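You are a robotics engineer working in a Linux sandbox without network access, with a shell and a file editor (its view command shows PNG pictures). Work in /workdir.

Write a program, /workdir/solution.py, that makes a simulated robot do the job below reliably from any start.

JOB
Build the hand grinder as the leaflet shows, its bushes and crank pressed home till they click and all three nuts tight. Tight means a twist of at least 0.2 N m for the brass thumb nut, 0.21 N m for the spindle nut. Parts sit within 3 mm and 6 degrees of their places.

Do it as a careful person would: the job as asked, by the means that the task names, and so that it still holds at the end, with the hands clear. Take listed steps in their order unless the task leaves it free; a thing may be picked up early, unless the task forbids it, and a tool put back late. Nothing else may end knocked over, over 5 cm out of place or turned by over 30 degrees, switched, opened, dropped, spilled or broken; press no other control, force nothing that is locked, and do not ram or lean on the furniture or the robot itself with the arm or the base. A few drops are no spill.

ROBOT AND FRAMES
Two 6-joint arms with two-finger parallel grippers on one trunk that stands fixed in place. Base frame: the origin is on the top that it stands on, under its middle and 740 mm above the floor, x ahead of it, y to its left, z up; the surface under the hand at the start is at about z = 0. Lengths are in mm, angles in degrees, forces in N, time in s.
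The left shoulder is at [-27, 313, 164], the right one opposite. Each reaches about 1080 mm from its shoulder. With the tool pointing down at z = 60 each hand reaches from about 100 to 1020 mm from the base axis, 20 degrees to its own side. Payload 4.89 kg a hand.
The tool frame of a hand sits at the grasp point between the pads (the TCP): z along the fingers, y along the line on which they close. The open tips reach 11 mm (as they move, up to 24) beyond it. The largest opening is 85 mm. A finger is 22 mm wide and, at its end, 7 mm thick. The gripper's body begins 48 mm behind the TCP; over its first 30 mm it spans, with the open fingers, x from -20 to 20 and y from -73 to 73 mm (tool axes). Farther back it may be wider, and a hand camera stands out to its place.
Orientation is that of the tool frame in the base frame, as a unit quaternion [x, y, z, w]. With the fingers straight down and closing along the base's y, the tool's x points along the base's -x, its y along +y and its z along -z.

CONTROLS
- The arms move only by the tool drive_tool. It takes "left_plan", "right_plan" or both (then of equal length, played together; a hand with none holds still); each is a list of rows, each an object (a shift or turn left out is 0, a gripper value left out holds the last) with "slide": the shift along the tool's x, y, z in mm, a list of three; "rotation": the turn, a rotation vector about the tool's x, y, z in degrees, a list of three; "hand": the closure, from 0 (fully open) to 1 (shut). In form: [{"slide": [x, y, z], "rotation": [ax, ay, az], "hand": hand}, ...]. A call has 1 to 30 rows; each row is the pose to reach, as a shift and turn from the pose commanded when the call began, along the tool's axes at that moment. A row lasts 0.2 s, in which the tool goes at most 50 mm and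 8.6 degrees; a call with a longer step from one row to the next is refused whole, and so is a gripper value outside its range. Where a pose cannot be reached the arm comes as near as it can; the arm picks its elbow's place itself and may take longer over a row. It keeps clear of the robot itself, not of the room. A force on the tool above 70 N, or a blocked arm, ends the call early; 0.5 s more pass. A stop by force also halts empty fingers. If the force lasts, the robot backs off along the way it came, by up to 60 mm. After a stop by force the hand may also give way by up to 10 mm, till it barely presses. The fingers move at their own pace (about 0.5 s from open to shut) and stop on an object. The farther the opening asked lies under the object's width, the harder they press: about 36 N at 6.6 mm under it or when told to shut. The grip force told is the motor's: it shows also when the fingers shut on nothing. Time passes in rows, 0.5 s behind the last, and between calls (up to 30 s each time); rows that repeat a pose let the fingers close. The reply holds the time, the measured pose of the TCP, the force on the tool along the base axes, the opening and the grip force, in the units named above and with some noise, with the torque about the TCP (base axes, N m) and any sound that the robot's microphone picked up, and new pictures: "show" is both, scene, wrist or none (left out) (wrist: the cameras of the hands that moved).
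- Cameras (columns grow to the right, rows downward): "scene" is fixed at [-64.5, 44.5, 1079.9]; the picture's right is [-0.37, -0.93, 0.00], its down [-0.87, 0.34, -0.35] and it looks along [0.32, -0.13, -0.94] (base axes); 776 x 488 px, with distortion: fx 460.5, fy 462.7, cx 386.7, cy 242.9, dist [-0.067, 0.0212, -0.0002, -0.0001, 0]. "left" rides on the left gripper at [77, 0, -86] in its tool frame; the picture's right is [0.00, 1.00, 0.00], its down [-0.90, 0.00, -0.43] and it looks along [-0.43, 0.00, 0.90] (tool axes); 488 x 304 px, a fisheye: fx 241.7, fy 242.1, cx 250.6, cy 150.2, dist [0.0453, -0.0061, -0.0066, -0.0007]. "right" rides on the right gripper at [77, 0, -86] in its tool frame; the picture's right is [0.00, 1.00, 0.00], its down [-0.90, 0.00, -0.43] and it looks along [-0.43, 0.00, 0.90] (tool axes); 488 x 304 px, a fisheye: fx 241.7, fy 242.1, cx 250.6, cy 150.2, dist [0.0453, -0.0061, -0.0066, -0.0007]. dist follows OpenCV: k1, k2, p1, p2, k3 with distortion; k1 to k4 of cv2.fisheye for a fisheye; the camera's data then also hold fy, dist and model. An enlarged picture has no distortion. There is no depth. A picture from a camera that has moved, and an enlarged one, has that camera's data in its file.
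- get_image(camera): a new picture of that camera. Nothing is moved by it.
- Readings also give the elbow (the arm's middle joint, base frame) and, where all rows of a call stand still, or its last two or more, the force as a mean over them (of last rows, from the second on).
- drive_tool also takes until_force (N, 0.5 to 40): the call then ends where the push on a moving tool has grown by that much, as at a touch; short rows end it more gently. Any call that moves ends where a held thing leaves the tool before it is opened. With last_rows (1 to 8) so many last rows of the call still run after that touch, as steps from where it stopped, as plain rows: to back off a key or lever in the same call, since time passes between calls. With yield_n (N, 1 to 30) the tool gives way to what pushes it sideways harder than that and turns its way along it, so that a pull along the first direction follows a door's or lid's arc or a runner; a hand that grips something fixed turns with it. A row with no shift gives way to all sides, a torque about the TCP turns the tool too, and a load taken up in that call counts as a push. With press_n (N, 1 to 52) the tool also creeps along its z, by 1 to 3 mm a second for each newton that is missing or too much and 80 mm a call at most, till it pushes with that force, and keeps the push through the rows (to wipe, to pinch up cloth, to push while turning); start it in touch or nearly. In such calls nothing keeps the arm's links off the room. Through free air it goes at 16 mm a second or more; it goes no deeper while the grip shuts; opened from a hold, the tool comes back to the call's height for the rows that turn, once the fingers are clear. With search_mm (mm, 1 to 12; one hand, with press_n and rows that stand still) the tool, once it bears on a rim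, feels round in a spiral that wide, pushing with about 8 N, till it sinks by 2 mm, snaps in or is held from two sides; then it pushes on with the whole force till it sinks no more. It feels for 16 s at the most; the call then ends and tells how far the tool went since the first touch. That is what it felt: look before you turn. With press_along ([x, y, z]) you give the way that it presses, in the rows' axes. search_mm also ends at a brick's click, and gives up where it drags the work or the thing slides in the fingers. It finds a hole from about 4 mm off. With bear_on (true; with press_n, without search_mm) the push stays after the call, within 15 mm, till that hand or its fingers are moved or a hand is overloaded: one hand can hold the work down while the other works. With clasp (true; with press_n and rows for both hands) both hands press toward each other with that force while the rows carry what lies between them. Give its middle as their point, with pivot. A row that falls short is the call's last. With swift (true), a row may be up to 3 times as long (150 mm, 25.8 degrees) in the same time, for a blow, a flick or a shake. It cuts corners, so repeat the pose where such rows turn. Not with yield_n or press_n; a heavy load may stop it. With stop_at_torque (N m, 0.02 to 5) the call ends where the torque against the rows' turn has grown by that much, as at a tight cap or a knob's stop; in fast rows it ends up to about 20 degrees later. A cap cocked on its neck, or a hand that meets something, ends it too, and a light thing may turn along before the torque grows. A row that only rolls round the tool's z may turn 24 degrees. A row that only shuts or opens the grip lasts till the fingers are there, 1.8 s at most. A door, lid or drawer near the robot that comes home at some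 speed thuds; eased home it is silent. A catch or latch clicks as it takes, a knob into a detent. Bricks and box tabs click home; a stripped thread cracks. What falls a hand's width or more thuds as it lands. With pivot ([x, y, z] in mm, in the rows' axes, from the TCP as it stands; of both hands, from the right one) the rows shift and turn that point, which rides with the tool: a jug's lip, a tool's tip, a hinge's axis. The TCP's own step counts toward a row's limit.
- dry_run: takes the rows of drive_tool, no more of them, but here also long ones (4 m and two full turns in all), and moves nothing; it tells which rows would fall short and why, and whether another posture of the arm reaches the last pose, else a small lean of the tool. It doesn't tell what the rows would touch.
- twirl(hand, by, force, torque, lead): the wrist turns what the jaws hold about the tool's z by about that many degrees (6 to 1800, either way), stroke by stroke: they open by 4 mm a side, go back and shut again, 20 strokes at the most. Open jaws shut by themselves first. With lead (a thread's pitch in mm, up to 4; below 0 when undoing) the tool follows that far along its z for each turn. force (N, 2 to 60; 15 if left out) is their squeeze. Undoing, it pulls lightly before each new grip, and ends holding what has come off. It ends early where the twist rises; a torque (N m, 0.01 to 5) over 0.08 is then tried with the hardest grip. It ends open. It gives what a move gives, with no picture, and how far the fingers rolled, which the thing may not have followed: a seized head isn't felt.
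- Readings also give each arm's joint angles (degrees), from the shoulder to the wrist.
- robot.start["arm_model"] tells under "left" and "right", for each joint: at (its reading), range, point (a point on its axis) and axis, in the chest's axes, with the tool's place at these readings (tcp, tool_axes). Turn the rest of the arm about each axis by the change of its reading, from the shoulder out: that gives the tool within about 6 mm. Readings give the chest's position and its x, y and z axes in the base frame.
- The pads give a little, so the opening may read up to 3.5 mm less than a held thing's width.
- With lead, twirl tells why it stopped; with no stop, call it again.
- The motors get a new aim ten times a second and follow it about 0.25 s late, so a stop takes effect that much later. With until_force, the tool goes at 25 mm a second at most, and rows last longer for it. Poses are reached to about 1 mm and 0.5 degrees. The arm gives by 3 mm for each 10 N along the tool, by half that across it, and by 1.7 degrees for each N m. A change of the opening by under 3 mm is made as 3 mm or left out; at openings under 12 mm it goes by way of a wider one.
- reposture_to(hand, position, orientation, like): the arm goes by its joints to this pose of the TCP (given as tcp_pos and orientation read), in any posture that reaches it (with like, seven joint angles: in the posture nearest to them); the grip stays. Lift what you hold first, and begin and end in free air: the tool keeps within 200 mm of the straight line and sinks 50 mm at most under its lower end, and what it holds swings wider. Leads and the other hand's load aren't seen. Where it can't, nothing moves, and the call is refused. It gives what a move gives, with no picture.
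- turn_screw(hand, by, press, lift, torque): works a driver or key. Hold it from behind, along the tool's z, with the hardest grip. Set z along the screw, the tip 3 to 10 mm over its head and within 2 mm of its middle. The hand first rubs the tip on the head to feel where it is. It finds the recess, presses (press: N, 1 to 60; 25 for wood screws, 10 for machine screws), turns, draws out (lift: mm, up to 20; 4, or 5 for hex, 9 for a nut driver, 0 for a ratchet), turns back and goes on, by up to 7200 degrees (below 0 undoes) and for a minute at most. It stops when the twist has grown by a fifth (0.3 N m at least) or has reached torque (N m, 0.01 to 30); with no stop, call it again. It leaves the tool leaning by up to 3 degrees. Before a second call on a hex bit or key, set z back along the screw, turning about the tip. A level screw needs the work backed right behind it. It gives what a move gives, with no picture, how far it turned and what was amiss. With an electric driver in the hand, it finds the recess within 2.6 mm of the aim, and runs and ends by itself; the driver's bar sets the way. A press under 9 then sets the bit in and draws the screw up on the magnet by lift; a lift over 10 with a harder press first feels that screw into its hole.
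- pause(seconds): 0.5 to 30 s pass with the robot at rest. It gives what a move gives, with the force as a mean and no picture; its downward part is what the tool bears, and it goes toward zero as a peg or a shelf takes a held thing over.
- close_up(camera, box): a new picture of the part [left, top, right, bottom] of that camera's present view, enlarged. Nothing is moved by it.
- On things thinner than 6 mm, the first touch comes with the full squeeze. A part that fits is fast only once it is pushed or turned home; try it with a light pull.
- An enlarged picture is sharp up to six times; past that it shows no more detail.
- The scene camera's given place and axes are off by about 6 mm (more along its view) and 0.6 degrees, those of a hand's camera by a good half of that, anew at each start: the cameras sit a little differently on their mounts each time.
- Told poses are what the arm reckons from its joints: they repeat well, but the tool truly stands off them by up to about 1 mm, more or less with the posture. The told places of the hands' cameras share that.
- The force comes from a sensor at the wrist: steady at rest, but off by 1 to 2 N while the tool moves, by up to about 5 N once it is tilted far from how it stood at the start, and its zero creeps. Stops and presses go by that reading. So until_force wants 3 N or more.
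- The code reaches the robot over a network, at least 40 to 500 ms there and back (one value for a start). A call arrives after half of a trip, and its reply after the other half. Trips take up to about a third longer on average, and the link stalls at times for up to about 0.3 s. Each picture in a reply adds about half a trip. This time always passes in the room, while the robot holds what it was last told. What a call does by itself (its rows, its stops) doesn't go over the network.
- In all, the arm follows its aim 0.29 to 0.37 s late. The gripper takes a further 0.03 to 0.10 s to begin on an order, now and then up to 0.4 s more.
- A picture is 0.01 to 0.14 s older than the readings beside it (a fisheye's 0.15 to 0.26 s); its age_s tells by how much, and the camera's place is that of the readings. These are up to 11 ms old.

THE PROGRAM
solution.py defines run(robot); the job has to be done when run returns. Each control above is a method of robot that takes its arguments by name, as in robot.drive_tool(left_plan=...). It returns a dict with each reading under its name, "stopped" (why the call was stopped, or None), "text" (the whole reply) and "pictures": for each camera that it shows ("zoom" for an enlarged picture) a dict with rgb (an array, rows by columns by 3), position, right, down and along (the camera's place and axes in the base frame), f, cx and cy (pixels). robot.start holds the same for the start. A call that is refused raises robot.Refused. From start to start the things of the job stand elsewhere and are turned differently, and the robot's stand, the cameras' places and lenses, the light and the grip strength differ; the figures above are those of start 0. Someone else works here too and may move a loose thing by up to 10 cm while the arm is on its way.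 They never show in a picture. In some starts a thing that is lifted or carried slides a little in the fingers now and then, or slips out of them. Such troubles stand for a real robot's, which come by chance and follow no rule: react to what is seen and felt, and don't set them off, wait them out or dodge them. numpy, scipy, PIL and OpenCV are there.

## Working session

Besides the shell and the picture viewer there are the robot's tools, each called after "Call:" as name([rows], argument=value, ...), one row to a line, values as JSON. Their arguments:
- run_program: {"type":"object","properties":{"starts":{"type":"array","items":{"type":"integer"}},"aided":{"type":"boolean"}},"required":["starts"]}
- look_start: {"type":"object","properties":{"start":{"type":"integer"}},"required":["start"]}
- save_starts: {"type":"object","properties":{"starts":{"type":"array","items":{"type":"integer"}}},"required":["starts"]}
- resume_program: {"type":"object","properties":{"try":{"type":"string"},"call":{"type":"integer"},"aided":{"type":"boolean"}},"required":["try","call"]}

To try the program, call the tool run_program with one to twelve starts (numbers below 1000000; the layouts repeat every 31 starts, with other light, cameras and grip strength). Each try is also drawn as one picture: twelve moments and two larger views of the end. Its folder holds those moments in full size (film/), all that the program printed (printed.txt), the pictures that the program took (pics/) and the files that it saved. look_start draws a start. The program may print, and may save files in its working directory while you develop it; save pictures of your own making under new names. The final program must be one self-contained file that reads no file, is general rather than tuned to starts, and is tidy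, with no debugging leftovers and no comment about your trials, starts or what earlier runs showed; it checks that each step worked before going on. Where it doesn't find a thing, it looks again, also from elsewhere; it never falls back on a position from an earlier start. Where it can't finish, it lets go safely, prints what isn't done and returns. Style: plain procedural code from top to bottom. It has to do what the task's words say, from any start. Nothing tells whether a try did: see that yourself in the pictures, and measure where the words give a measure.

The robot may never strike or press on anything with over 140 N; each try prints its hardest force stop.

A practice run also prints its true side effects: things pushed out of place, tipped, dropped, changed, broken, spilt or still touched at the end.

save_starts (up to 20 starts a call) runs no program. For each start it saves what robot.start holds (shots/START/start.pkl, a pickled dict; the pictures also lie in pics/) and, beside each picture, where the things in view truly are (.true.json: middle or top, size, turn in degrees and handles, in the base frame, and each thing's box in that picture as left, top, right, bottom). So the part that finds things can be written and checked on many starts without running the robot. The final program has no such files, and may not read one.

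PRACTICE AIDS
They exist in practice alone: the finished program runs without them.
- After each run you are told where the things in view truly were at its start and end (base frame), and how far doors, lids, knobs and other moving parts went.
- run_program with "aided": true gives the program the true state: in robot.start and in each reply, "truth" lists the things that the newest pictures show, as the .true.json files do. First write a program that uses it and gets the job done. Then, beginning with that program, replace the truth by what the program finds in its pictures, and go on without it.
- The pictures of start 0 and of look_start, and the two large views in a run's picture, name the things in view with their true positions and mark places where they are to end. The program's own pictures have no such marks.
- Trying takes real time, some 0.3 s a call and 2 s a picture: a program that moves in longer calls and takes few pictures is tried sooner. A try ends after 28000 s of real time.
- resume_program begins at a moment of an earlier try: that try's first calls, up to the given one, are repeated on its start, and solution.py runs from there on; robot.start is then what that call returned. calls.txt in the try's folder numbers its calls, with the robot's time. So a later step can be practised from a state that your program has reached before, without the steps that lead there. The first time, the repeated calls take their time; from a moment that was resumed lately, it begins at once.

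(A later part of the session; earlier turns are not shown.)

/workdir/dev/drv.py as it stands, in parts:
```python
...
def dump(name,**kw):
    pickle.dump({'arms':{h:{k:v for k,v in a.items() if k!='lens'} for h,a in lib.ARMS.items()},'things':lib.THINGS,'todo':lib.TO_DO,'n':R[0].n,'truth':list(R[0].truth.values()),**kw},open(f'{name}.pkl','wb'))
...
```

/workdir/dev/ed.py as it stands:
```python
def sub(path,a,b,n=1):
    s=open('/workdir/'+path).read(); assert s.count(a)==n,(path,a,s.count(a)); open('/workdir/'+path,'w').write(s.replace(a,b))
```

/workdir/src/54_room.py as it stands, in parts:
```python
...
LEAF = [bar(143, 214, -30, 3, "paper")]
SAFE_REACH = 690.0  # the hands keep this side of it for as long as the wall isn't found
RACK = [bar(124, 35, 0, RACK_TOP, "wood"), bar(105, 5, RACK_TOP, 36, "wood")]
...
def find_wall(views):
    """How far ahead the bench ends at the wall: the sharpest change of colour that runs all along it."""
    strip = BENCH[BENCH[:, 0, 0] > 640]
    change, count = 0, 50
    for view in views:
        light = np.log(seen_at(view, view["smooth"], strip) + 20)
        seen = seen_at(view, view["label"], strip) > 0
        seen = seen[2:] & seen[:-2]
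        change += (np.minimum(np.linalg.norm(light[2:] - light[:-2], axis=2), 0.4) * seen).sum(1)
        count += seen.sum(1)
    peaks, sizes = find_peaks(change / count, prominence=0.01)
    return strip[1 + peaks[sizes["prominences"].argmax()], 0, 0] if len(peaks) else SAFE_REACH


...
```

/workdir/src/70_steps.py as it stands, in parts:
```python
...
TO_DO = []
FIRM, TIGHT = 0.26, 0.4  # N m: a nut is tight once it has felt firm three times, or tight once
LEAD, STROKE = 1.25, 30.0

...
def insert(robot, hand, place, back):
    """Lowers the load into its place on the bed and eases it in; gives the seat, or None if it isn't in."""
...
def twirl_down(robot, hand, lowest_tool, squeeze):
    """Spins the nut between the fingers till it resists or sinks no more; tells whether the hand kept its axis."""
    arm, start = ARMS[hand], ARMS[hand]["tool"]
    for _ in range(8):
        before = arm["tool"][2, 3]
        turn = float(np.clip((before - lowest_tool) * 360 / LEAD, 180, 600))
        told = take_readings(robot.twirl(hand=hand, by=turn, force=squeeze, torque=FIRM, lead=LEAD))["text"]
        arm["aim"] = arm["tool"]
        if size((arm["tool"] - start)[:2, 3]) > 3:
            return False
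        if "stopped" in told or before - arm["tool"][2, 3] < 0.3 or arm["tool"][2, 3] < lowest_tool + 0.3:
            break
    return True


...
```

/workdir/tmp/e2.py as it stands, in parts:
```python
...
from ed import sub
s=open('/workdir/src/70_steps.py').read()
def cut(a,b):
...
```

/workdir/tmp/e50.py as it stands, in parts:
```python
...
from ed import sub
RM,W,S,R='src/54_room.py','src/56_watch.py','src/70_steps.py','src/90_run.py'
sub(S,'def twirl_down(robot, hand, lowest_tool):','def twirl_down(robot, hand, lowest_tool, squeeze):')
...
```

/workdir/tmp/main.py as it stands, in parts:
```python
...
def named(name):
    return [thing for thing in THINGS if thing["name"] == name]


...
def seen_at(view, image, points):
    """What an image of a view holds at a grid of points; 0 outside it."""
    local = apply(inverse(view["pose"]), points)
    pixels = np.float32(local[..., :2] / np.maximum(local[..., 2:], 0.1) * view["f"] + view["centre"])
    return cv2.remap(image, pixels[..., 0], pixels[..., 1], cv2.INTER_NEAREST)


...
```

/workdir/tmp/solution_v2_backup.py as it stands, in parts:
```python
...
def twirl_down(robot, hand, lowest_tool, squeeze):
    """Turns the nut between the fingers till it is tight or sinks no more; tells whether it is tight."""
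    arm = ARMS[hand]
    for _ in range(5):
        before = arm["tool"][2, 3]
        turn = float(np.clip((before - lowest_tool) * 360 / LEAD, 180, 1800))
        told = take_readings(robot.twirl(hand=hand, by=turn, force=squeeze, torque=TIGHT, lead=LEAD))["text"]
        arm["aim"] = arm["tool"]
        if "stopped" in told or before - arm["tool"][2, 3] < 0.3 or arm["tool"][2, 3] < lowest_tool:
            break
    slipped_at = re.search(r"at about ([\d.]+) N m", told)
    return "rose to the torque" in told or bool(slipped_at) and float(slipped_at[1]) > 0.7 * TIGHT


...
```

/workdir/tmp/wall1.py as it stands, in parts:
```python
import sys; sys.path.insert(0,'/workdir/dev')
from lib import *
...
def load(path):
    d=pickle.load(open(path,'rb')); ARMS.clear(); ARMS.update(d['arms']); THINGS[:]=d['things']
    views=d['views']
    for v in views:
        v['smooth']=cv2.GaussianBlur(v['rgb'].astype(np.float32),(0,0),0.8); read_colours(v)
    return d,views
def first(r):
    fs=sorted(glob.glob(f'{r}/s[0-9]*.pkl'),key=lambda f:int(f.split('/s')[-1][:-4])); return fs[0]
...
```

```bash
cd /workdir; grep "twirl right" runs/056_start22/log.txt | sed -e 's/p=.*gap/gap/' | cut -c1-330; python - <<'EOF'
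import pickle,glob
for r in sorted(glob.glob('runs/052_*')+glob.glob('runs/048_*')):
    g=[]
    for f in glob.glob(r+'/r[0-9]*.pkl')[:6]:
        d=pickle.load(open(f,'rb')); g.append((d['hand'][0],d['arms'][d['hand']]['grip']))
    print(r[5:],sorted(g))
EOF
```

```text
[4 1399s] twirl right {'hand': 'right', 'by': -300, 'force': 40, 'lead': -1.25} gap=40.5 ['fingers rolled: -300.0', 'strokes: 4'] 
[15 1427s]   twirl right {'hand': 'right', 'by': 346.88847161790727, 'force': 15, 'torque': 0.26, 'lead': 1.25} gap=40.5 ['fingers rolled: 154.0', 'strokes: 3', 'stopped: the twist at the wrist rose to the torque asked for'] 
[65 1536s] twirl right {'hand': 'right', 'by': -190, 'force': 40, 'lead': -1.25} gap=40.5 ['fingers rolled: -190.0', 'strokes: 4'] 
[76 1563s]   twirl right {'hand': 'right', 'by': 260.4884716179081, 'force': 15, 'torque': 0.26, 'lead': 1.25} gap=39.6 ['fingers rolled: 126.0', 'strokes: 3', 'stopped: the twist at the wrist rose to the torque asked for'] 
[109 1644s] twirl right {'hand': 'right', 'by': -215, 'force': 40, 'lead': -1.25} gap=39.2 ['fingers rolled: -215.0', 'strokes: 4'] 
[120 1682s]   twirl right {'hand': 'right', 'by': 202.88847161790727, 'force': 15, 'torque': 0.26, 'lead': 1.25} gap=40.5 ['fingers rolled: 203.0', 'strokes: 4'] 
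048_start124 [('l', 33.5), ('l', 33.8), ('r', 33.1), ('r', 33.5), ('r', 33.6), ('r', 33.8)]
048_start125 [('l', 43.4), ('l', 44.2), ('r', 43.4), ('r', 43.8), ('r', 43.9), ('r', 44.0)]
048_start126 [('r', 33.4), ('r', 33.5), ('r', 33.6), ('r', 33.7), ('r', 33.8), ('r', 33.8)]
048_start127 [('l', 32.2), ('r', 31.7), ('r', 31.7), ('r', 31.8), ('r', 31.9), ('r', 32.2)]
048_start130 [('l', 38.5), ('l', 38.8), ('l', 39.0), ('r', 38.5), ('r', 38.7), ('r', 39.0)]
048_start132 [('l', 37.2), ('l', 37.7), ('l', 37.9), ('r', 37.3), ('r', 37.6), ('r', 37.9)]
048_start133 [('l', 32.6), ('l', 32.8), ('l', 33.0), ('r', 32.3), ('r', 32.4), ('r', 33.0)]
048_start135 [('l', 33.5), ('l', 33.9), ('l', 33.9), ('r', 33.9), ('r', 34.0), ('r', 34.1)]
048_start137 [('l', 39.9), ('r', 39.6), ('r', 39.8), ('r', 40.0), ('r', 40.1), ('r', 40.1)]
048_start140 [('l', 33.4), ('l', 33.5), ('r', 33.4), ('r', 33.9), ('r', 33.9), ('r', 34.1)]
048_start141 [('l', 31.7), ('l', 32.1), ('r', 31.6), ('r', 31.7), ('r', 32.0), ('r', 32.5)]
048_start142 [('l', 29.6), ('l', 29.8), ('l', 29.9), ('r', 29.9), ('r', 29.9), ('r', 30.3)]
052_start143 [('l', 31.9), ('l', 32.5), ('l', 33.0), ('r', 32.7), ('r', 32.8), ('r', 33.0)]
052_start22 [('l', 35.9), ('l', 36.1), ('r', 35.3), ('r', 35.4), ('r', 35.7), ('r', 35.9)]
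052_start24 [('l', 32.6), ('l', 32.7), ('l', 33.1), ('r', 32.5), ('r', 32.7), ('r', 32.7)]
052_start26 [('l', 30.7), ('l', 30.7), ('l', 30.9), ('l', 30.9), ('r', 30.6), ('r', 31.0)]
052_start27 [('l', 28.7), ('r', 28.3), ('r', 28.8), ('r', 29.0), ('r', 29.2), ('r', 29.2)]
052_start29 [('l', 34.3), ('l', 34.3), ('l', 34.7), ('l', 35.2), ('r', 34.7), ('r', 35.1)]
052_start51 [('r', 33.2), ('r', 33.3), ('r', 33.8), ('r', 33.9), ('r', 34.1), ('r', 34.2)]
052_start52 [('l', 37.9), ('l', 38.1), ('r', 37.5), ('r', 37.7), ('r', 37.9), ('r', 38.0)]
052_start54 [('l', 38.5), ('l', 38.7), ('l', 39.3), ('r', 38.7), ('r', 38.9), ('r', 39.3)]
052_start55 [('l', 34.4), ('r', 34.5), ('r', 34.5), ('r', 34.8), ('r', 34.9), ('r', 35.1)]
052_start56 [('l', 28.4), ('l', 28.7), ('r', 28.3), ('r', 28.6), ('r', 28.8), ('r', 29.1)]
052_start58 [('l', 41.2), ('r', 40.7), ('r', 41.4), ('r', 41.6), ('r', 41.9), ('r', 42.3)]
```

```bash
cd /workdir; for r in 052_start27 052_start56 052_start26 048_start142 048_start141 052_start22 048_start125; do echo "$r: $(grep "twirl " runs/$r/log.txt | grep -o "stopped: [^']*" | sed -e 's/stopped: the twist at the wrist rose to the torque asked for/ROSE/' | grep -o "ROSE\|at about [0-9.]*\|stopped: .\{0,30\}" | tr '\n' ';' | cut -c1-400)"; done; grep -h "twirl " runs/052_start27/log.txt | grep -o "stopped: [^']*" | sort | uniq -c;  grep -h "twirl " runs/0[45]*/log.txt | grep -o "at about [0-9.]*" | sort | uniq -c | tr '\n' ' '
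```

```text
052_start27: ROSE;ROSE;
052_start56: ROSE;ROSE;
052_start26: stopped: the grip shut on nothing;ROSE;ROSE;
048_start142: ROSE;ROSE;
048_start141: ROSE;ROSE;
052_start22: ROSE;
048_start125: ROSE;ROSE;
      2 stopped: the twist at the wrist rose to the torque asked for
      1 at about 0.38 
```

```bash
cd /workdir; python - <<'EOF'
import sys; sys.path.insert(0,'/workdir/dev')
from ed import sub
sub('src/70_steps.py','FIRM, TIGHT = 0.26, 0.4  # N m: a nut is tight once it has felt firm three times, or tight once\n',
 'FIRM, TIGHT = 0.235, 0.32  # N m: a nut is done once it has felt firm three times, or tight once\n')
sub('src/70_steps.py','force=squeeze, torque=FIRM,','force=squeeze, torque=TIGHT,')
EOF
cat > tmp/wall2.py <<'EOF'
import sys; sys.path.insert(0,'/workdir/tmp')
from wall1 import *
out={}
for r in sorted(glob.glob('/workdir/runs/052_*')+glob.glob('/workdir/runs/048_*')+glob.glob('/workdir/runs/04[4-7]_*')):
    try: f=first(r)
    except IndexError: continue
    d,views=load(f); bed=named('bed')[0]['pose'][:3,3]; leaf=np.mean([l['pose'][:3,3] for l in named('leaflet')],0) if named('leaflet') else np.full(3,np.nan)
    res=[]
    for cal in (0,1):
        strip=BENCH[BENCH[:,0,0]>560]; ch=[];sn=[]
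        for v in views:
            w=dict(v,pose=v['pose'] if cal else v['tool']@CAMERA_MOUNT)
            light=np.log(seen_at(w,v['smooth'],strip)+20); seen=seen_at(w,v['label'],strip)>0
            ch.append(np.float16(light)); sn.append(seen)
        res.append((np.array(ch),np.array(sn)))
    pickle.dump((res,bed,leaf,named('wall')[0]['pose'][0,3]),open(f'/workdir/tmp/w_{os.path.basename(r)}.pkl','wb'))
    print(os.path.basename(r),int(r.split('start')[1])%31,len(views),np.round(bed[:2]),np.round(leaf[:2]),named('wall')[0]['pose'][0,3],flush=True)
EOF
OMP_NUM_THREADS=1 timeout 550 python tmp/wall2.py
```

```text
044_start38 7 12 [256. 105.] [584.  60.] 692.0
044_start41 10 14 [260. -68.] [580. -40.] 696.0
044_start43 12 15 [280.  30.] [640. 104.] 752.0
044_start45 14 15 [320.  24.] [644.  40.] 744.0
044_start46 15 14 [300. 140.] [628. 248.] 748.0
044_start47 16 15 [307.  33.] [620. 124.] 748.0
044_start48 17 12 [313. -36.] [628.  68.] 748.0
044_start50 19 16 [191.   9.] [604. -92.] 748.0
046_start62 0 15 [189. -50.] [556. -44.] 696.0
046_start63 1 15 [ 165. -119.] [ 624. -156.] 748.0
046_start64 2 20 [ 321. -564.] [ 624. -644.] 752.0
046_start65 3 16 [279. -28.] [ 628. -104.] 748.0
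046_start66 4 15 [196. -46.] [ 620. -212.] 752.0
046_start67 5 14 [179. 189.] [628. 244.] 732.0
046_start68 6 17 [326.  74.] [600.  64.] 748.0
046_start70 8 13 [258.  -7.] [616. -36.] 752.0
046_start71 9 14 [291. -39.] [604.  60.] 744.0
046_start73 11 17 [195.  93.] [624.  60.] 748.0
046_start75 13 12 [ 201. -188.] [636. -68.] 748.0
046_start80 18 14 [279. -22.] [628.  -4.] 748.0
047_start100 7 13 [255. 105.] [580.  68.] 700.0
047_start103 10 15 [260. -69.] [580. -40.] 696.0
047_start105 12 14 [281.  30.] [636. 112.] 744.0
047_start107 14 20 [320.  24.] [636.  44.] 748.0
047_start108 15 14 [301. 139.] [628. 248.] 744.0
047_start109 16 14 [308.  34.] [624. 116.] 748.0
047_start112 19 14 [191.   9.] [604. -92.] 748.0
047_start93 0 16 [189. -50.] [556. -44.] 692.0
047_start94 1 15 [ 165. -119.] [ 624. -156.] 744.0
047_start96 3 15 [279. -28.] [ 632. -104.] 748.0
047_start97 4 16 [196. -46.] [ 612. -212.] 748.0
047_start98 5 14 [178. 190.] [632. 248.] 744.0
048_start124 0 15 [190. -50.] [560. -44.] 700.0
048_start125 1 15 [ 165. -119.] [ 620. -160.] 744.0
048_start126 2 19 [ 321. -564.] [ 624. -644.] 744.0
048_start127 3 14 [278. -28.] [ 624. -108.] 756.0
048_start130 6 17 [325.  74.] [600.  60.] 756.0
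048_start132 8 15 [258.  -7.] [616. -32.] 744.0
048_start133 9 16 [291. -39.] [608.  60.] 744.0
048_start135 11 14 [195.  93.] [636.  60.] 740.0
048_start137 13 12 [ 202. -188.] [632. -60.] 744.0
048_start140 16 14 [308.  33.] [620. 120.] 752.0
048_start141 17 14 [313. -36.] [620.  68.] 740.0
048_start142 18 15 [280. -23.] [624.  -4.] 744.0
052_start143 19 12 [191.   9.] [604. -92.] 752.0
052_start22 22 16 [320. -49.] [624. -64.] 740.0
052_start24 24 16 [291. 294.] [620. 112.] 816.0
052_start26 26 14 [247. -27.] [572.  36.] 816.0
052_start27 27 19 [  90. -147.] [ 564. -184.] 692.0
052_start29 29 14 [295.   1.] [616. -52.] 748.0
052_start51 20 13 [237. -21.] [624. -80.] 748.0
052_start52 21 16 [234. 107.] [576.  40.] 704.0
052_start54 23 16 [162.  96.] [576.  56.] 704.0
052_start55 24 15 [291. 294.] [612. 116.] 748.0
052_start56 25 14 [194.   0.] [536.  24.] 784.0
052_start58 27 13 [  89. -147.] [ 568. -184.] 700.0
```

```bash
cd /workdir; cat > tmp/wall3.py <<'EOF'
import pickle,glob,numpy as np,cv2,sys
from scipy.signal import find_peaks
CELL=4.0
BENCH = np.stack(np.meshgrid(np.arange(-120, 840, CELL), np.arange(-1400, 1400, CELL), [0], indexing="ij"), -1)[:, :, 0]
strip=BENCH[BENCH[:,0,0]>560]; X=strip[1:-1,0,0]; Y=strip[0,:,1]
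for f in sorted(glob.glob('/workdir/tmp/w_*.pkl')):
    res,bed,leaf,old=pickle.load(open(f,'rb')); s=f"{f[15:-4]:13} leaf {leaf[0]:.0f} old {old:.0f} "
    for L,S in res:
        L=np.float32(L); seen=S[:,2:]&S[:,:-2]
        ch=(np.minimum(np.linalg.norm(L[:,2:]-L[:,:-2],axis=3),0.4)*seen).sum((0,2))/(50+seen.sum((0,2)))
        pk,z=find_peaks(ch,prominence=0.004); o=np.argsort(-z['prominences'])[:3]
        s+=' | '+' '.join(f"{X[pk[k]]:.0f}:{z['prominences'][k]*1000:.0f}" for k in o)
    print(s)
EOF
python tmp/wall3.py
```

```text
044_start38   leaf 584 old 692  | 692:94 784:68 760:32 | 696:130 808:56 768:43
044_start41   leaf 580 old 696  | 696:151 752:32 816:26 | 696:160 756:35 820:31
044_start43   leaf 640 old 752  | 752:141 824:50 632:35 | 748:163 820:66 620:33
044_start45   leaf 644 old 744  | 744:129 636:46 812:35 | 748:162 620:55 820:49
044_start46   leaf 628 old 748  | 748:121 624:40 796:14 | 748:135 632:29 792:17
044_start47   leaf 620 old 748  | 748:109 624:36 812:20 | 748:162 620:36 716:31
044_start48   leaf 628 old 748  | 748:139 636:32 720:29 | 748:192 816:55 716:52
044_start50   leaf 604 old 748  | 748:156 792:49 628:41 | 748:157 632:41 788:39
046_start62   leaf 556 old 696  | 696:137 744:60 664:39 | 700:148 744:55 724:32
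046_start63   leaf 624 old 748  | 748:108 632:35 716:33 | 748:124 716:37 820:33
046_start64   leaf 624 old 752  | 756:64 804:29 632:27 | 748:116 620:33 716:18
046_start65   leaf 628 old 748  | 752:148 796:51 720:30 | 748:143 808:48 664:23
046_start66   leaf 620 old 752  | 752:130 636:50 720:32 | 744:130 652:51 712:24
046_start67   leaf 628 old 732  | 732:92 784:32 628:30 | 748:160 824:43 620:43
046_start68   leaf 600 old 748  | 744:110 712:32 788:22 | 748:144 788:30 716:26
046_start70   leaf 616 old 752  | 752:114 768:30 620:27 | 748:127 620:33 712:25
046_start71   leaf 604 old 744  | 744:111 620:32 800:24 | 748:141 640:36 716:26
046_start73   leaf 624 old 748  | 748:131 804:57 624:28 | 748:162 796:36 716:34
046_start75   leaf 636 old 748  | 748:130 668:38 724:20 | 748:169 672:41 808:25
046_start80   leaf 628 old 748  | 748:115 808:37 716:35 | 748:122 808:47 716:20
047_start100  leaf 580 old 700  | 700:116 792:66 672:26 | 700:130 800:57 672:21
047_start103  leaf 580 old 696  | 696:95 736:54 668:18 | 696:146 736:49 824:48
047_start105  leaf 636 old 744  | 744:138 796:63 628:27 | 748:144 796:68 652:26
047_start107  leaf 636 old 748  | 748:111 652:19 716:18 | 748:146 720:39 648:25
047_start108  leaf 628 old 744  | 744:143 620:34 796:30 | 744:174 632:40 796:38
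047_start109  leaf 624 old 748  | 748:85 820:26 624:24 | 748:120 716:38 620:30
047_start112  leaf 604 old 748  | 748:85 816:48 620:31 | 748:112 672:38 780:25
047_start93   leaf 556 old 692  | 692:110 760:50 580:19 | 696:137 716:46 752:36
047_start94   leaf 624 old 744  | 744:117 648:42 812:31 | 748:164 632:45 816:43
047_start96   leaf 632 old 748  | 748:114 804:44 648:26 | 748:137 800:42 620:34
047_start97   leaf 612 old 748  | 748:112 704:34 756:22 | 748:115 712:37 628:28
047_start98   leaf 632 old 744  | 744:132 784:49 700:36 | 744:152 620:40 828:37
048_start124  leaf 560 old 700  | 700:106 764:31 580:24 | 696:103 748:42 620:25
048_start125  leaf 620 old 744  | 744:175 648:34 792:23 | 748:167 648:34 792:31
048_start126  leaf 624 old 744  | 744:127 648:24 808:18 | 744:136 716:37 648:29
048_start127  leaf 624 old 756  | 756:109 620:33 712:24 | 748:147 620:48 800:30
048_start130  leaf 600 old 756  | 756:95 784:28 704:24 | 748:146 820:50 672:35
048_start132  leaf 616 old 744  | 744:108 756:37 660:29 | 748:126 648:36 756:22
048_start133  leaf 608 old 744  | 744:108 720:28 680:27 | 748:139 620:27 808:22
048_start135  leaf 636 old 740  | 740:87 632:27 812:20 | 748:140 824:47 716:35
048_start137  leaf 632 old 744  | 744:92 796:27 760:22 | 744:120 800:53 764:35
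048_start140  leaf 620 old 752  | 752:117 744:37 792:36 | 748:142 648:40 716:34
048_start141  leaf 620 old 740  | 740:138 800:54 712:35 | 748:124 796:59 716:56
048_start142  leaf 624 old 744  | 744:132 792:73 624:28 | 748:171 808:65 716:30
052_start143  leaf 604 old 752  | 752:157 792:85 644:36 | 744:150 796:72 756:70
052_start22   leaf 624 old 740  | 740:76 624:33 780:23 | 748:121 792:45 632:44
052_start24   leaf 620 old 816  | 816:97 756:92 716:31 | 748:150 808:57 648:27
052_start26   leaf 572 old 816  | 692:81 816:78 768:41 | 696:100 816:75 768:40
052_start27   leaf 564 old 692  | 692:86 736:54 820:47 | 700:75 732:18 664:17
052_start29   leaf 616 old 748  | 748:137 820:34 632:25 | 748:151 816:32 632:32
052_start51   leaf 624 old 748  | 748:158 632:46 784:37 | 748:156 620:44 780:35
052_start52   leaf 576 old 704  | 704:102 748:19 576:9 | 700:120 752:35 664:15
052_start54   leaf 576 old 704  | 704:80 808:41 756:26 | 696:123 788:55 760:34
052_start55   leaf 612 old 748  | 748:138 804:121 716:44 | 748:146 808:111 648:39
052_start56   leaf 536 old 784  | 648:123 784:55 744:55 | 648:158 748:43 780:37
052_start58   leaf 568 old 700  | 700:153 756:38 780:33 | 696:154 752:38 776:31
```

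```bash
cd /workdir; python - <<'EOF'
import sys; sys.path.insert(0,'/workdir/dev')
from ed import sub
sub('src/54_room.py','SAFE_REACH = 690.0','SAFE_REACH = 680.0')
sub('src/54_room.py','"""How far ahead the bench ends at the wall: the sharpest change of colour that runs all along it."""','"""How far ahead the bench ends at the wall: the nearest sharp change of colour that runs all along it."""')
sub('src/54_room.py','BENCH[:, 0, 0] > 640','BENCH[:, 0, 0] > 570')
sub('src/54_room.py','''    return strip[1 + peaks[sizes["prominences"].argmax()], 0, 0] if len(peaks) else SAFE_REACH
''','''    sharp = peaks[sizes["prominences"] > 0.6 * sizes["prominences"].max(initial=0.05)]
    return strip[1 + sharp[0], 0, 0] if len(sharp) else SAFE_REACH
''')
EOF
head -60 runs/052_start56/log.txt | cut -c1-330; grep -h "look_at_feet ->" runs/052_*/log.txt runs/048_*/log.txt | cut -c1-250
```

```text
[0 0s] look_at_feet() 
[5 5s]  watch(76pts 460 2views 3) -> 3views   
[8 8s]  watch(76pts 460 3views 3) -> 4views   
[8 8s] look_at_feet -> 4views stone(409.6,-421.6,0.0 t0.0 y0)s0.87 crank(217.8,-365.2,22.9 t141.0 y-115)s0.71 drive gear(278.3,291.3,0.0 t0.0 y8)s0.87 thumb nut(-6.4,-110.7,0.0 t0.0 y2)s0.47 bush(170.0,322.5,0.0 t0.0 y0)s0.96 bush(52.0,75.6,0.0 t0.0 y0)s0.93 bush(102.8,147.5,0.0 t0.0 y0)s0.97 flange(76.3,-87.4,0.0 t0.0 y0)s0.50 
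[8 8s] survey(4views) 
[27 40s]  watch(290pts 460 4views 8) -> 9views   
[27 40s]  find_bed(9views) -> bed(194.7,-1.3,0.0 t0.0 y-90)s0.83   
[45 77s]   drive_tool right {} p=[191.5, -836.2, 349.8] F=[-0.5, -0.4, -0.3] T=[0.02, -0.05, -0.01] gap=85.3 ['the right upper arm leant on something, up to 38 N', 'stopped in row 8 (right hand): the arm was blocked; the commanded pose is now the measured one'] 
[47 81s]   drive_tool right {} p=[-179.5, -553.3, 300.1] F=[3.0, 4.5, 0.5] T=[-0.37, 0.25, 0.04] gap=85.3 ['the right upper arm leant on something, up to 6 N']  !1 travels failed, first r(279.4,191.0,301.1 t125.5 y-30)
[49 82s]  watch(360pts 460 9views 4) -> 14views   
[51 87s]   drive_tool right {} p=[149.1, -709.3, 254.3] F=[-0.3, 1.1, 0.7] T=[-0.21, -0.04, 0.02] gap=85.3 ['the right upper arm leant on something, up to 31 N', 'stopped in row 16 (right hand): the arm was blocked (upper arm on something outside); the commanded pose is now the measured one'] 
[53 93s]   drive_tool right {} p=[320.8, -118.6, 207.4] F=[0.8, -1.3, -0.1] T=[0.17, 0.11, -0.04] gap=85.3 ['the right upper arm leant on something, up to 33 N']  !1 travels failed, first r(127.3,-17.4,202.7 t180.0 y15)
[70 111s]  calibrate(right bed(194.7,-1.3,0.0 t0.0 y-90)s0.83) -> True [ 2.4  0.1 -1.2] [-0.06  0.4  -0.42] (195.1,-0.5,0.0 t0.0 y-90)  
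[91 143s]  calibrate(left bed(195.1,-0.5,0.0 t0.0 y-90)s0.83) -> True [ 0.2  0.5 -2. ] [-0.18 -0.02  0.23] (194.1,0.1,0.0 t0.0 y-90)  
[91 143s]  take_stock(14views [195, -1, 0] 1300) -> [bridge(353.9,-32.3,0.0 t0.0 y-90)s0.68 stone(411.4,-416.7,-0.0 t0.0 y-5)s0.85 crank(220.4,-366.5,24.0 t0.0 y-120)s0.76 drive gear(282.3,290.5,0.0 t0.0 y0)s0.78 thumb nut(65.9,-207.8,-0.0 t0.0 y5)s0.95 thumb nut(-4.4,-105.5,-0.0 t0.0 y-13)s0.80 bush(171.8,322.3,-0.0 t0.0 y-5)s0
[91 143s] survey -> None bed(194.1,0.1,0.0 t0.0 y-90)s0.83 unknown(0.0,0.0,0.0 t0.0 y0) wall(784.0,0.0,0.0 t0.0 y0) leaflet(488.0,22.7,132.0 t70.0 y2) leaflet(584.0,25.3,132.0 t70.0 y2) rack(332.0,288.0,0.0 t0.0 y76) rack(236.0,-328.0,0.0 t0.0 y62) clutter(12.0,-832.0,0.0 t0.0 y90) clutter(40.0,-732.0,0.0 t0.0 y90) clutter(64.6,
[91 143s]  inspect(crank(220.4,-366.5,24.0 t0.0 y-120)s0.76) 
[99 176s]    measure(2views crank(189.4,-319.6,39.0 t93.0 y-31)s0.76 0 [6]) -> 0.19 (189.2,-319.6,39.0 t93.9 y-31)  
[99 176s]    measure(2views crank(189.3,-316.1,29.5 t71.7 y-41)s0.76 0 [6]) -> 0.19 (189.4,-315.9,29.4 t71.5 y-41)  
[99 176s]    measure(2views crank(213.7,-320.2,22.1 t89.7 y-141)s0.76 0 [6]) -> 0.16 (213.3,-320.3,21.9 t89.3 y-141)  
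[99 176s]    measure(2views crank(215.2,-315.7,12.3 t92.8 y-142)s0.76 0 [6]) -> 0.14 (215.3,-316.0,12.2 t93.2 y-142)  
[99 176s]    measure(2views crank(214.7,-343.6,22.0 t0.0 y-107)s0.76 2 [6]) -> 0.15 (213.1,-341.8,22.0 t0.0 y-107)  
[99 176s]    measure(2views crank(212.4,-328.1,0.0 t0.0 y-97)s0.76 2 [6]) -> 0.16 (211.7,-329.3,0.0 t0.0 y-98)  
[99 176s]    measure(2views crank(189.5,-325.0,22.0 t0.0 y-77)s0.76 2 [6]) -> 0.20 (187.8,-325.7,22.0 t0.0 y-76)  
[99 176s]    measure(2views crank(188.8,-321.2,43.1 t94.0 y-28)s0.76 0 [6]) -> 0.15 (188.5,-321.0,43.0 t94.4 y-28)  
[99 176s]    measure(2views crank(187.6,-318.2,28.5 t74.5 y-35)s0.76 0 [6]) -> 0.21 (187.6,-318.2,28.5 t74.3 y-35)  
[99 176s]    measure(2views crank(207.8,-319.7,20.9 t90.3 y-136)s0.76 0 [6]) -> 0.19 (207.7,-319.7,20.9 t89.9 y-136)  
[99 176s]    measure(2views crank(211.9,-314.5,12.9 t91.6 y-136)s0.76 0 [6]) -> 0.18 (211.9,-314.7,12.9 t91.5 y-135)  
[99 176s]    measure(2views crank(193.8,-319.7,39.6 t90.0 y-35)s0.76 0 [6]) -> 0.17 (193.3,-319.9,39.3 t90.3 y-34)  
[99 176s]    measure(2views crank(195.7,-316.7,33.5 t76.8 y-48)s0.76 0 [6]) -> 0.19 (195.8,-316.8,34.4 t77.6 y-48)  
[99 176s]    measure(2views crank(220.3,-320.8,24.3 t90.2 y-150)s0.76 0 [6]) -> 0.18 (220.3,-320.8,24.4 t90.3 y-150)  
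[99 176s]    measure(2views crank(221.5,-315.7,14.7 t89.7 y-150)s0.76 0 [6]) -> 0.17 (221.5,-315.6,14.5 t89.8 y-150)  
[99 176s]    measure(2views crank(210.6,-303.0,24.2 t11.9 y-125)s0.76 0 [6]) -> 0.64 (210.6,-303.0,24.2 t11.9 y-125)  
[99 176s]    measure(2views crank(212.9,-303.6,26.4 t68.6 y-93)s0.76 0 [6]) -> 0.26 (212.7,-303.3,26.0 t67.7 y-93)  
[99 176s]    measure(2views crank(217.1,-304.5,29.7 t66.6 y-92)s0.76 0 [6]) -> 0.26 (217.3,-304.3,29.9 t66.9 y-92)  
[99 176s]    measure(2views crank(197.4,-309.0,22.0 t61.7 y-75)s0.76 0 [6]) -> 0.23 (197.5,-308.8,21.9 t61.9 y-75)  
[99 176s]   confirm(2views crank(220.4,-366.5,24.0 t0.0 y-120)s0.76) -> True crank(210.6,-303.0,24.2 t11.9 y-125)s0.60  cpu4 
[99 176s]  inspect -> crank(210.6,-303.0,24.2 t11.9 y-125)s0.60  cpu5 
[99 176s]   plan_move(crank(210.6,-303.0,24.2 t11.9 y-125)s0.60 [48] 30 [] 0) -> plan[right c70 w22 b40 pitch25 tool(206.2,-298.1,56.3 t155.6 y-130)]  cpu19 
[99 176s]  plan_relay(crank(210.6,-303.0,24.2 t11.9 y-125)s0.60 []) -> plan[right c70 w22 b40 pitch25 tool(206.2,-298.1,56.3 t155.6 y-130)]  cpu19 
[105 206s]   measure(1views crank(210.6,-303.0,24.2 t11.9 y-125)s0.60 3 [6]) -> 0.64 (211.0,-303.4,24.2 t11.9 y-126)  
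[108 214s]  take(crank(210.6,-303.0,24.2 t11.9 y-125)s0.60 plan[right c70 w22 b40 pitch25 tool(206.2,-298.1,56.3 t155.6 y-130)]) -> True gap 22.1  
[109 216s]  set_down(right 40 [48]) 
[113 223s]   refit_load(right) -> True moved [ 1.2  0.3 -0.9] turned [-0.1  1.4 -0.1] gap 22.1 (508.4,-292.8,31.5 t1.6 y120)   
[116 228s]    drive_tool right {'until_force': 4} p=[509.5, -297.6, 33.3] F=[0.5, 1.1, 0.9] T=[-0.26, 0.02, 0.06] gap=22.1 ["stopped in row 6 (right hand): the force on the tool changed by as much as was asked; the commanded pose now lies on the row's line, as far along as the tool got"] 
[116 228s]   sink(right (509.5,-297.3,31.9 t156.4 y120) 4) -> 1.35   
[118 231s]  set_down -> True   
[118 231s] clear_shoulders() -> True  cpu30 
[118 231s] survey() 
[120 234s]   drive_tool right {} p=[549.0, -395.4, 265.0] F=[0.0, 0.9, 0.3] T=[-0.16, 0.0, 0.04] gap=34.1 ['the right wrist leant on something, up to 24 N', 'stopped in row 8 (right hand): the arm was blocked; the commanded pose is now the measured one'] 
[122 236s]   drive_tool right {} p=[523.1, -389.7, 372.1] F=[0.8, 0.3, 0.0] T=[-0.04, 0.13, 0.01] gap=34.1 ['the right wrist leant on something, up to 5 N']  !1 travels failed, first r(568.9,-469.4,348.0 t155.5 y120)
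[131 246s]   drive_tool left {} p=[425.1, 318.8, 264.8] F=[-0.8, 0.8, -0.3] T=[-0.12, -0.09, 0.15] gap=85.3 ['the left wrist leant on something, up to 87 N', 'stopped in row 5 (left hand): the arm was blocked (hand on something outside); the commanded pose is now the measured one'] 
[157 288s]   drive_tool left {} p=[373.6, 481.6, 198.5] F=[-1.2, 1.0, -1.4] T=[-0.12, -0.02, 0.08] gap=85.3 ['the left wrist leant on something, up to 55 N', 'stopped in row 12 (left hand): the arm was blocked (hand on something outside); the commanded pose is now the measured one']  !1 travels failed, first l(618.9,475.2,348.0 
[163 298s]   drive_tool right {} p=[374.8, -496.3, 235.0] F=[1.2, -0.8, 1.0] T=[0.0, 0.02, -0.13] gap=34.1 ['the right wrist leant on something, up to 54 N', 'stopped in row 9 (right hand): the arm was blocked (hand on something outside); the commanded pose is now the measured one']  !1 travels failed, first l(436.5,525.0,151.5 
[165 300s]   drive_tool right {} p=[375.2, -495.2, 236.6] F=[1.3, -1.5, 0.5] T=[0.05, 0.01, -0.2] gap=34.1 ['the right wrist leant on something, up to 64 N', 'stopped in row 2 (right hand): the arm was blocked (hand on something outside); the commanded pose is now the measured one']  !1 travels failed, first r(375.9,-500.0,233.8
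[167 301s]   drive_tool right {} p=[374.7, -494.3, 246.6] F=[0.7, -1.4, 0.9] T=[0.04, -0.04, -0.2] gap=34.1 ['the right wrist leant on something, up to 25 N', 'stopped in row 3 (right hand): the arm was blocked; the commanded pose is now the measured one']  !1 travels failed, first r(424.0,-500.0,151.5 t110.5 y180)
[169 302s]   drive_tool right {} p=[372.4, -494.5, 255.6] F=[1.1, -1.1, 0.9] T=[0.0, 0.0, -0.15] gap=34.1 ['the right wrist leant on something, up to 64 N', 'stopped in row 3 (right hand): the arm was blocked (hand on something outside); the commanded pose is now the measured one']  !1 travels failed, first r(438.7,-500.0,301.1 
[171 304s]   drive_tool right {} p=[370.2, -495.2, 256.9] F=[1.4, -1.3, 0.6] T=[0.03, 0.05, -0.2] gap=34.1 ['the right wrist leant on something, up to 56 N', 'stopped in row 2 (right hand): the arm was blocked (hand on something outside); the commanded pose is now the measured one']  !1 travels failed, first r(391.6,-675.6,301.1
[173 306s]   drive_tool right {} p=[361.3, -486.5, 258.9] F=[1.1, -1.1, 0.8] T=[0.01, -0.03, -0.15] gap=34.1 ['the right wrist leant on something, up to 89 N', 'stopped in row 2 (right hand): the arm was blocked (hand on something outside); the commanded pose is now the measured one']  !1 travels failed, first r(-162.3,-644.2,23
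[175 310s]  watch(285pts 460 [] 8) -> 10views  cpu5  !1 travels failed, first r(-203.9,-668.3,151.5 t110.5 y30)
[8 6s] look_at_feet -> 4views thumb nut(238.3,-463.8,0.0 t0.0 y0)s0.97 bush(233.8,184.0,-0.0 t0.0 y-17)s0.93 bush(287.7,201.5,-0.0 t0.0 y3)s0.48 tool rest(301.1,-254.8,-0.0 t0.0 y77)s0.61 flange(282.7,-333.1,-0.0 t0.0 y15)s0.95 spindle nut(241.4,-271
[8 7s] look_at_feet -> 4views crank(245.3,680.5,22.9 t141.0 y-72)s0.51 drive gear(354.2,371.2,-0.0 t0.0 y7)s0.49 thumb nut(357.7,-245.0,0.0 t0.0 y10)s0.95 thumb nut(253.0,-460.8,0.0 t0.0 y0)s0.49 bush(231.9,163.9,0.0 t0.0 y0)s0.94 bush(193.0,240.6,-0
[11 13s] look_at_feet -> 5views bed(292.5,295.5,0.0 t0.0 y-90)s0.90 thumb nut(266.6,-175.5,0.0 t0.0 y-10)s0.97 bush(100.9,138.8,0.0 t0.0 y10)s0.48 bush(160.6,177.4,0.0 t0.0 y10)s0.83 double gear(302.3,566.4,0.0 t0.0 y-8)s0.77 tool rest(198.5,-771.4,6
[8 8s] look_at_feet -> 4views crank(391.6,-329.9,-0.0 t0.0 y-85)s0.79 drive gear(318.4,411.0,-0.0 t0.0 y7)s0.73 thumb nut(213.4,-225.8,-0.0 t0.0 y-15)s0.98 thumb nut(168.8,-378.9,0.0 t0.0 y0)s0.88 bush(214.1,178.1,0.0 t0.0 y0)s0.97 double gear(274.8,
[14 16s] look_at_feet -> 6views stone(230.6,-392.6,0.0 t0.0 y-10)s0.50 crank(199.7,643.7,-0.0 t0.0 y-35)s0.57 thumb nut(368.9,-575.3,-0.0 t0.0 y5)s0.94 bush(261.7,236.6,-0.0 t0.0 y-17)s0.99 double gear(39.1,313.1,0.0 t0.0 y10)s0.73 double gear(167.2,
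[8 9s] look_at_feet -> 4views stone(325.9,-406.7,0.0 t0.0 y10)s0.91 drive gear(123.6,160.1,0.0 t0.0 y10)s0.85 thumb nut(155.0,-362.0,-0.0 t0.0 y-5)s0.90 pinion(286.8,190.2,0.0 t0.0 y-8)s0.88 spindle nut(197.6,-304.5,0.0 t0.0 y0)s0.80 cpu4 
[8 7s] look_at_feet -> 4views crank(390.4,-369.5,22.9 t141.0 y-92)s0.63 drive gear(68.7,114.3,-0.0 t0.0 y7)s0.77 bush(126.8,227.9,0.0 t0.0 y0)s0.94 bush(171.8,124.8,-0.0 t0.0 y-5)s0.99 bush(303.0,217.2,0.0 t0.0 y-10)s0.99 tool rest(287.0,-562.3,-0.0 
[8 7s] look_at_feet -> 4views crank(371.3,-338.0,-0.0 t0.0 y-87)s0.76 drive gear(265.9,407.7,0.0 t0.0 y-12)s0.83 thumb nut(96.4,-268.0,-0.0 t0.0 y5)s0.97 bush(154.7,307.4,-0.0 t0.0 y5)s0.94 bush(105.6,294.0,-0.0 t0.0 y-15)s0.94 double gear(93.3,186.3
[15 18s] look_at_feet -> 6views bed(159.7,95.0,0.0 t0.0 y-112)s0.93 crank(391.4,-367.9,0.0 t0.0 y-88)s0.79 thumb nut(67.7,-94.6,0.0 t0.0 y10)s0.47 thumb nut(151.5,-225.3,0.0 t0.0 y10)s0.86 bush(70.6,284.9,0.0 t0.0 y-10)s0.64 bush(277.3,160.1,0.0 t0.0
[11 14s] look_at_feet -> 5views bed(293.6,295.9,0.0 t0.0 y-88)s0.89 thumb nut(267.7,-165.9,0.0 t0.0 y0)s0.98 bush(163.5,176.2,0.0 t0.0 y-2)s0.80 bush(260.6,-652.4,7.1 t76.0 y70)s0.61 double gear(300.8,572.4,-0.0 t0.0 y-17)s0.85 pinion(192.7,498.1,0.0
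[8 8s] look_at_feet -> 4views stone(409.6,-421.6,0.0 t0.0 y0)s0.87 crank(217.8,-365.2,22.9 t141.0 y-115)s0.71 drive gear(278.3,291.3,0.0 t0.0 y8)s0.87 thumb nut(-6.4,-110.7,0.0 t0.0 y2)s0.47 bush(170.0,322.5,0.0 t0.0 y0)s0.96 bush(52.0,75.6,0.0 t0.0 
[11 11s] look_at_feet -> 5views crank(198.4,642.5,-0.0 t0.0 y-35)s0.56 crank(403.5,-500.1,22.9 t141.0 y117)s0.50 thumb nut(368.2,-575.7,-0.0 t0.0 y5)s0.97 bush(170.3,319.7,-0.0 t0.0 y17)s0.90 bush(262.9,240.2,0.0 t0.0 y0)s0.94 double gear(170.0,133.9
[11 12s] look_at_feet -> 5views crank(206.1,710.1,10.9 t90.0 y-40)s0.58 bush(217.6,288.7,0.0 t0.0 y-10)s0.95 bush(195.0,129.7,-0.0 t0.0 y7)s0.99 bush(232.9,200.8,0.0 t0.0 y-2)s0.98 double gear(204.6,-148.6,-0.0 t0.0 y-5)s0.45 flange(168.5,-488.3,-0.0
[8 8s] look_at_feet -> 4views stone(269.1,-455.4,0.0 t0.0 y-10)s0.48 crank(248.1,598.5,0.0 t0.0 y-42)s0.56 thumb nut(341.1,-426.2,-0.0 t0.0 y-15)s0.96 bush(287.5,230.5,0.0 t0.0 y12)s0.98 tool rest(261.9,-629.1,0.0 t0.0 y68)s0.72 pinion(232.0,-247.8,0
[14 17s] look_at_feet -> 6views bed(322.3,-559.5,-0.0 t0.0 y-87)s0.79 crank(263.7,203.5,-0.0 t0.0 y-145)s0.56 drive gear(394.7,-370.8,-0.0 t0.0 y-5)s0.63 thumb nut(399.1,348.2,-0.0 t0.0 y13)s0.44 thumb nut(397.0,416.6,0.0 t0.0 y8)s0.68 bush(138.6,-53
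[8 8s] look_at_feet -> 4views stone(338.3,-384.0,0.0 t0.0 y-10)s0.46 crank(243.3,688.8,22.9 t141.0 y-82)s0.41 drive gear(346.8,361.5,0.0 t0.0 y10)s0.54 thumb nut(271.6,-237.2,0.0 t0.0 y8)s0.98 bush(183.3,294.8,0.0 t0.0 y-8)s0.86 double gear(85.1,206.
[8 8s] look_at_feet -> 4views stone(200.4,-103.1,-0.0 t0.0 y17)s0.55 thumb nut(217.6,-232.5,0.0 t0.0 y-10)s0.97 thumb nut(133.4,-293.5,0.0 t0.0 y-10)s0.98 bush(236.2,254.2,0.0 t0.0 y-8)s0.95 bush(279.1,323.4,0.0 t0.0 y0)s0.91 bush(176.2,248.8,0.0 t0.
[8 7s] look_at_feet -> 4views stone(263.4,-400.1,0.0 t0.0 y0)s0.91 bush(316.5,424.9,0.0 t0.0 y10)s0.90 bush(163.4,275.6,-0.0 t0.0 y17)s0.88 bush(152.7,99.2,0.0 t0.0 y10)s0.94 double gear(292.8,291.4,0.0 t0.0 y-12)s0.50 pinion(310.1,190.4,0.0 t0.0 y-1
[8 9s] look_at_feet -> 4views stone(294.4,-477.5,0.0 t0.0 y10)s0.91 drive gear(144.5,193.8,0.0 t0.0 y-8)s0.91 bush(276.7,146.5,0.0 t0.0 y0)s0.99 bush(245.6,208.8,0.0 t0.0 y-10)s0.97 bush(250.9,273.6,0.0 t0.0 y10)s0.98 double gear(283.2,386.3,0.0 t0.0
[8 10s] look_at_feet -> 4views bed(192.8,97.3,-0.0 t0.0 y-85)s0.56 stone(346.1,-272.1,-0.0 t0.0 y-15)s0.89 drive gear(217.4,417.5,-0.0 t0.0 y3)s0.86 bush(306.2,357.3,0.0 t0.0 y0)s0.94 bush(227.3,324.9,0.0 t0.0 y-8)s0.95 tool rest(292.3,-401.0,83.8 t1
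[14 20s] look_at_feet -> 6views bed(201.0,-190.2,0.0 t0.0 y-100)s0.89 stone(337.9,-391.3,-0.0 t0.0 y-3)s0.58 crank(239.8,689.3,22.9 t141.0 y-78)s0.56 thumb nut(351.9,-280.3,-0.0 t0.0 y-3)s0.96 bush(231.5,272.5,0.0 t0.0 y0)s0.99 double gear(337.3,400.
[8 9s] look_at_feet -> 4views stone(271.4,-320.4,0.0 t0.0 y-10)s0.94 drive gear(375.0,495.6,-0.0 t0.0 y-17)s0.74 thumb nut(250.7,241.7,-0.0 t0.0 y-5)s1.00 thumb nut(122.5,-318.4,0.0 t0.0 y0)s0.91 bush(88.7,97.8,0.0 t0.0 y0)s0.93 bush(149.8,275.7,-0.0
[8 6s] look_at_feet -> 4views crank(243.1,684.5,22.9 t141.0 y-88)s0.42 drive gear(322.1,244.6,-0.0 t0.0 y-5)s0.46 thumb nut(291.6,-242.9,0.0 t0.0 y-10)s0.94 thumb nut(273.9,-512.8,-0.0 t0.0 y-5)s0.94 bush(284.4,380.7,0.0 t0.0 y0)s0.85 double gear(200
[8 7s] look_at_feet -> 4views stone(283.9,-225.8,-0.0 t0.0 y15)s0.82 crank(243.4,685.9,22.9 t141.0 y-80)s0.43 drive gear(249.6,375.6,0.0 t0.0 y10)s0.84 bush(208.8,-193.6,0.0 t0.0 y10)s0.94 bush(121.2,99.2,-0.0 t0.0 y-15)s0.97 bush(301.7,276.5,-0.0 t0
```

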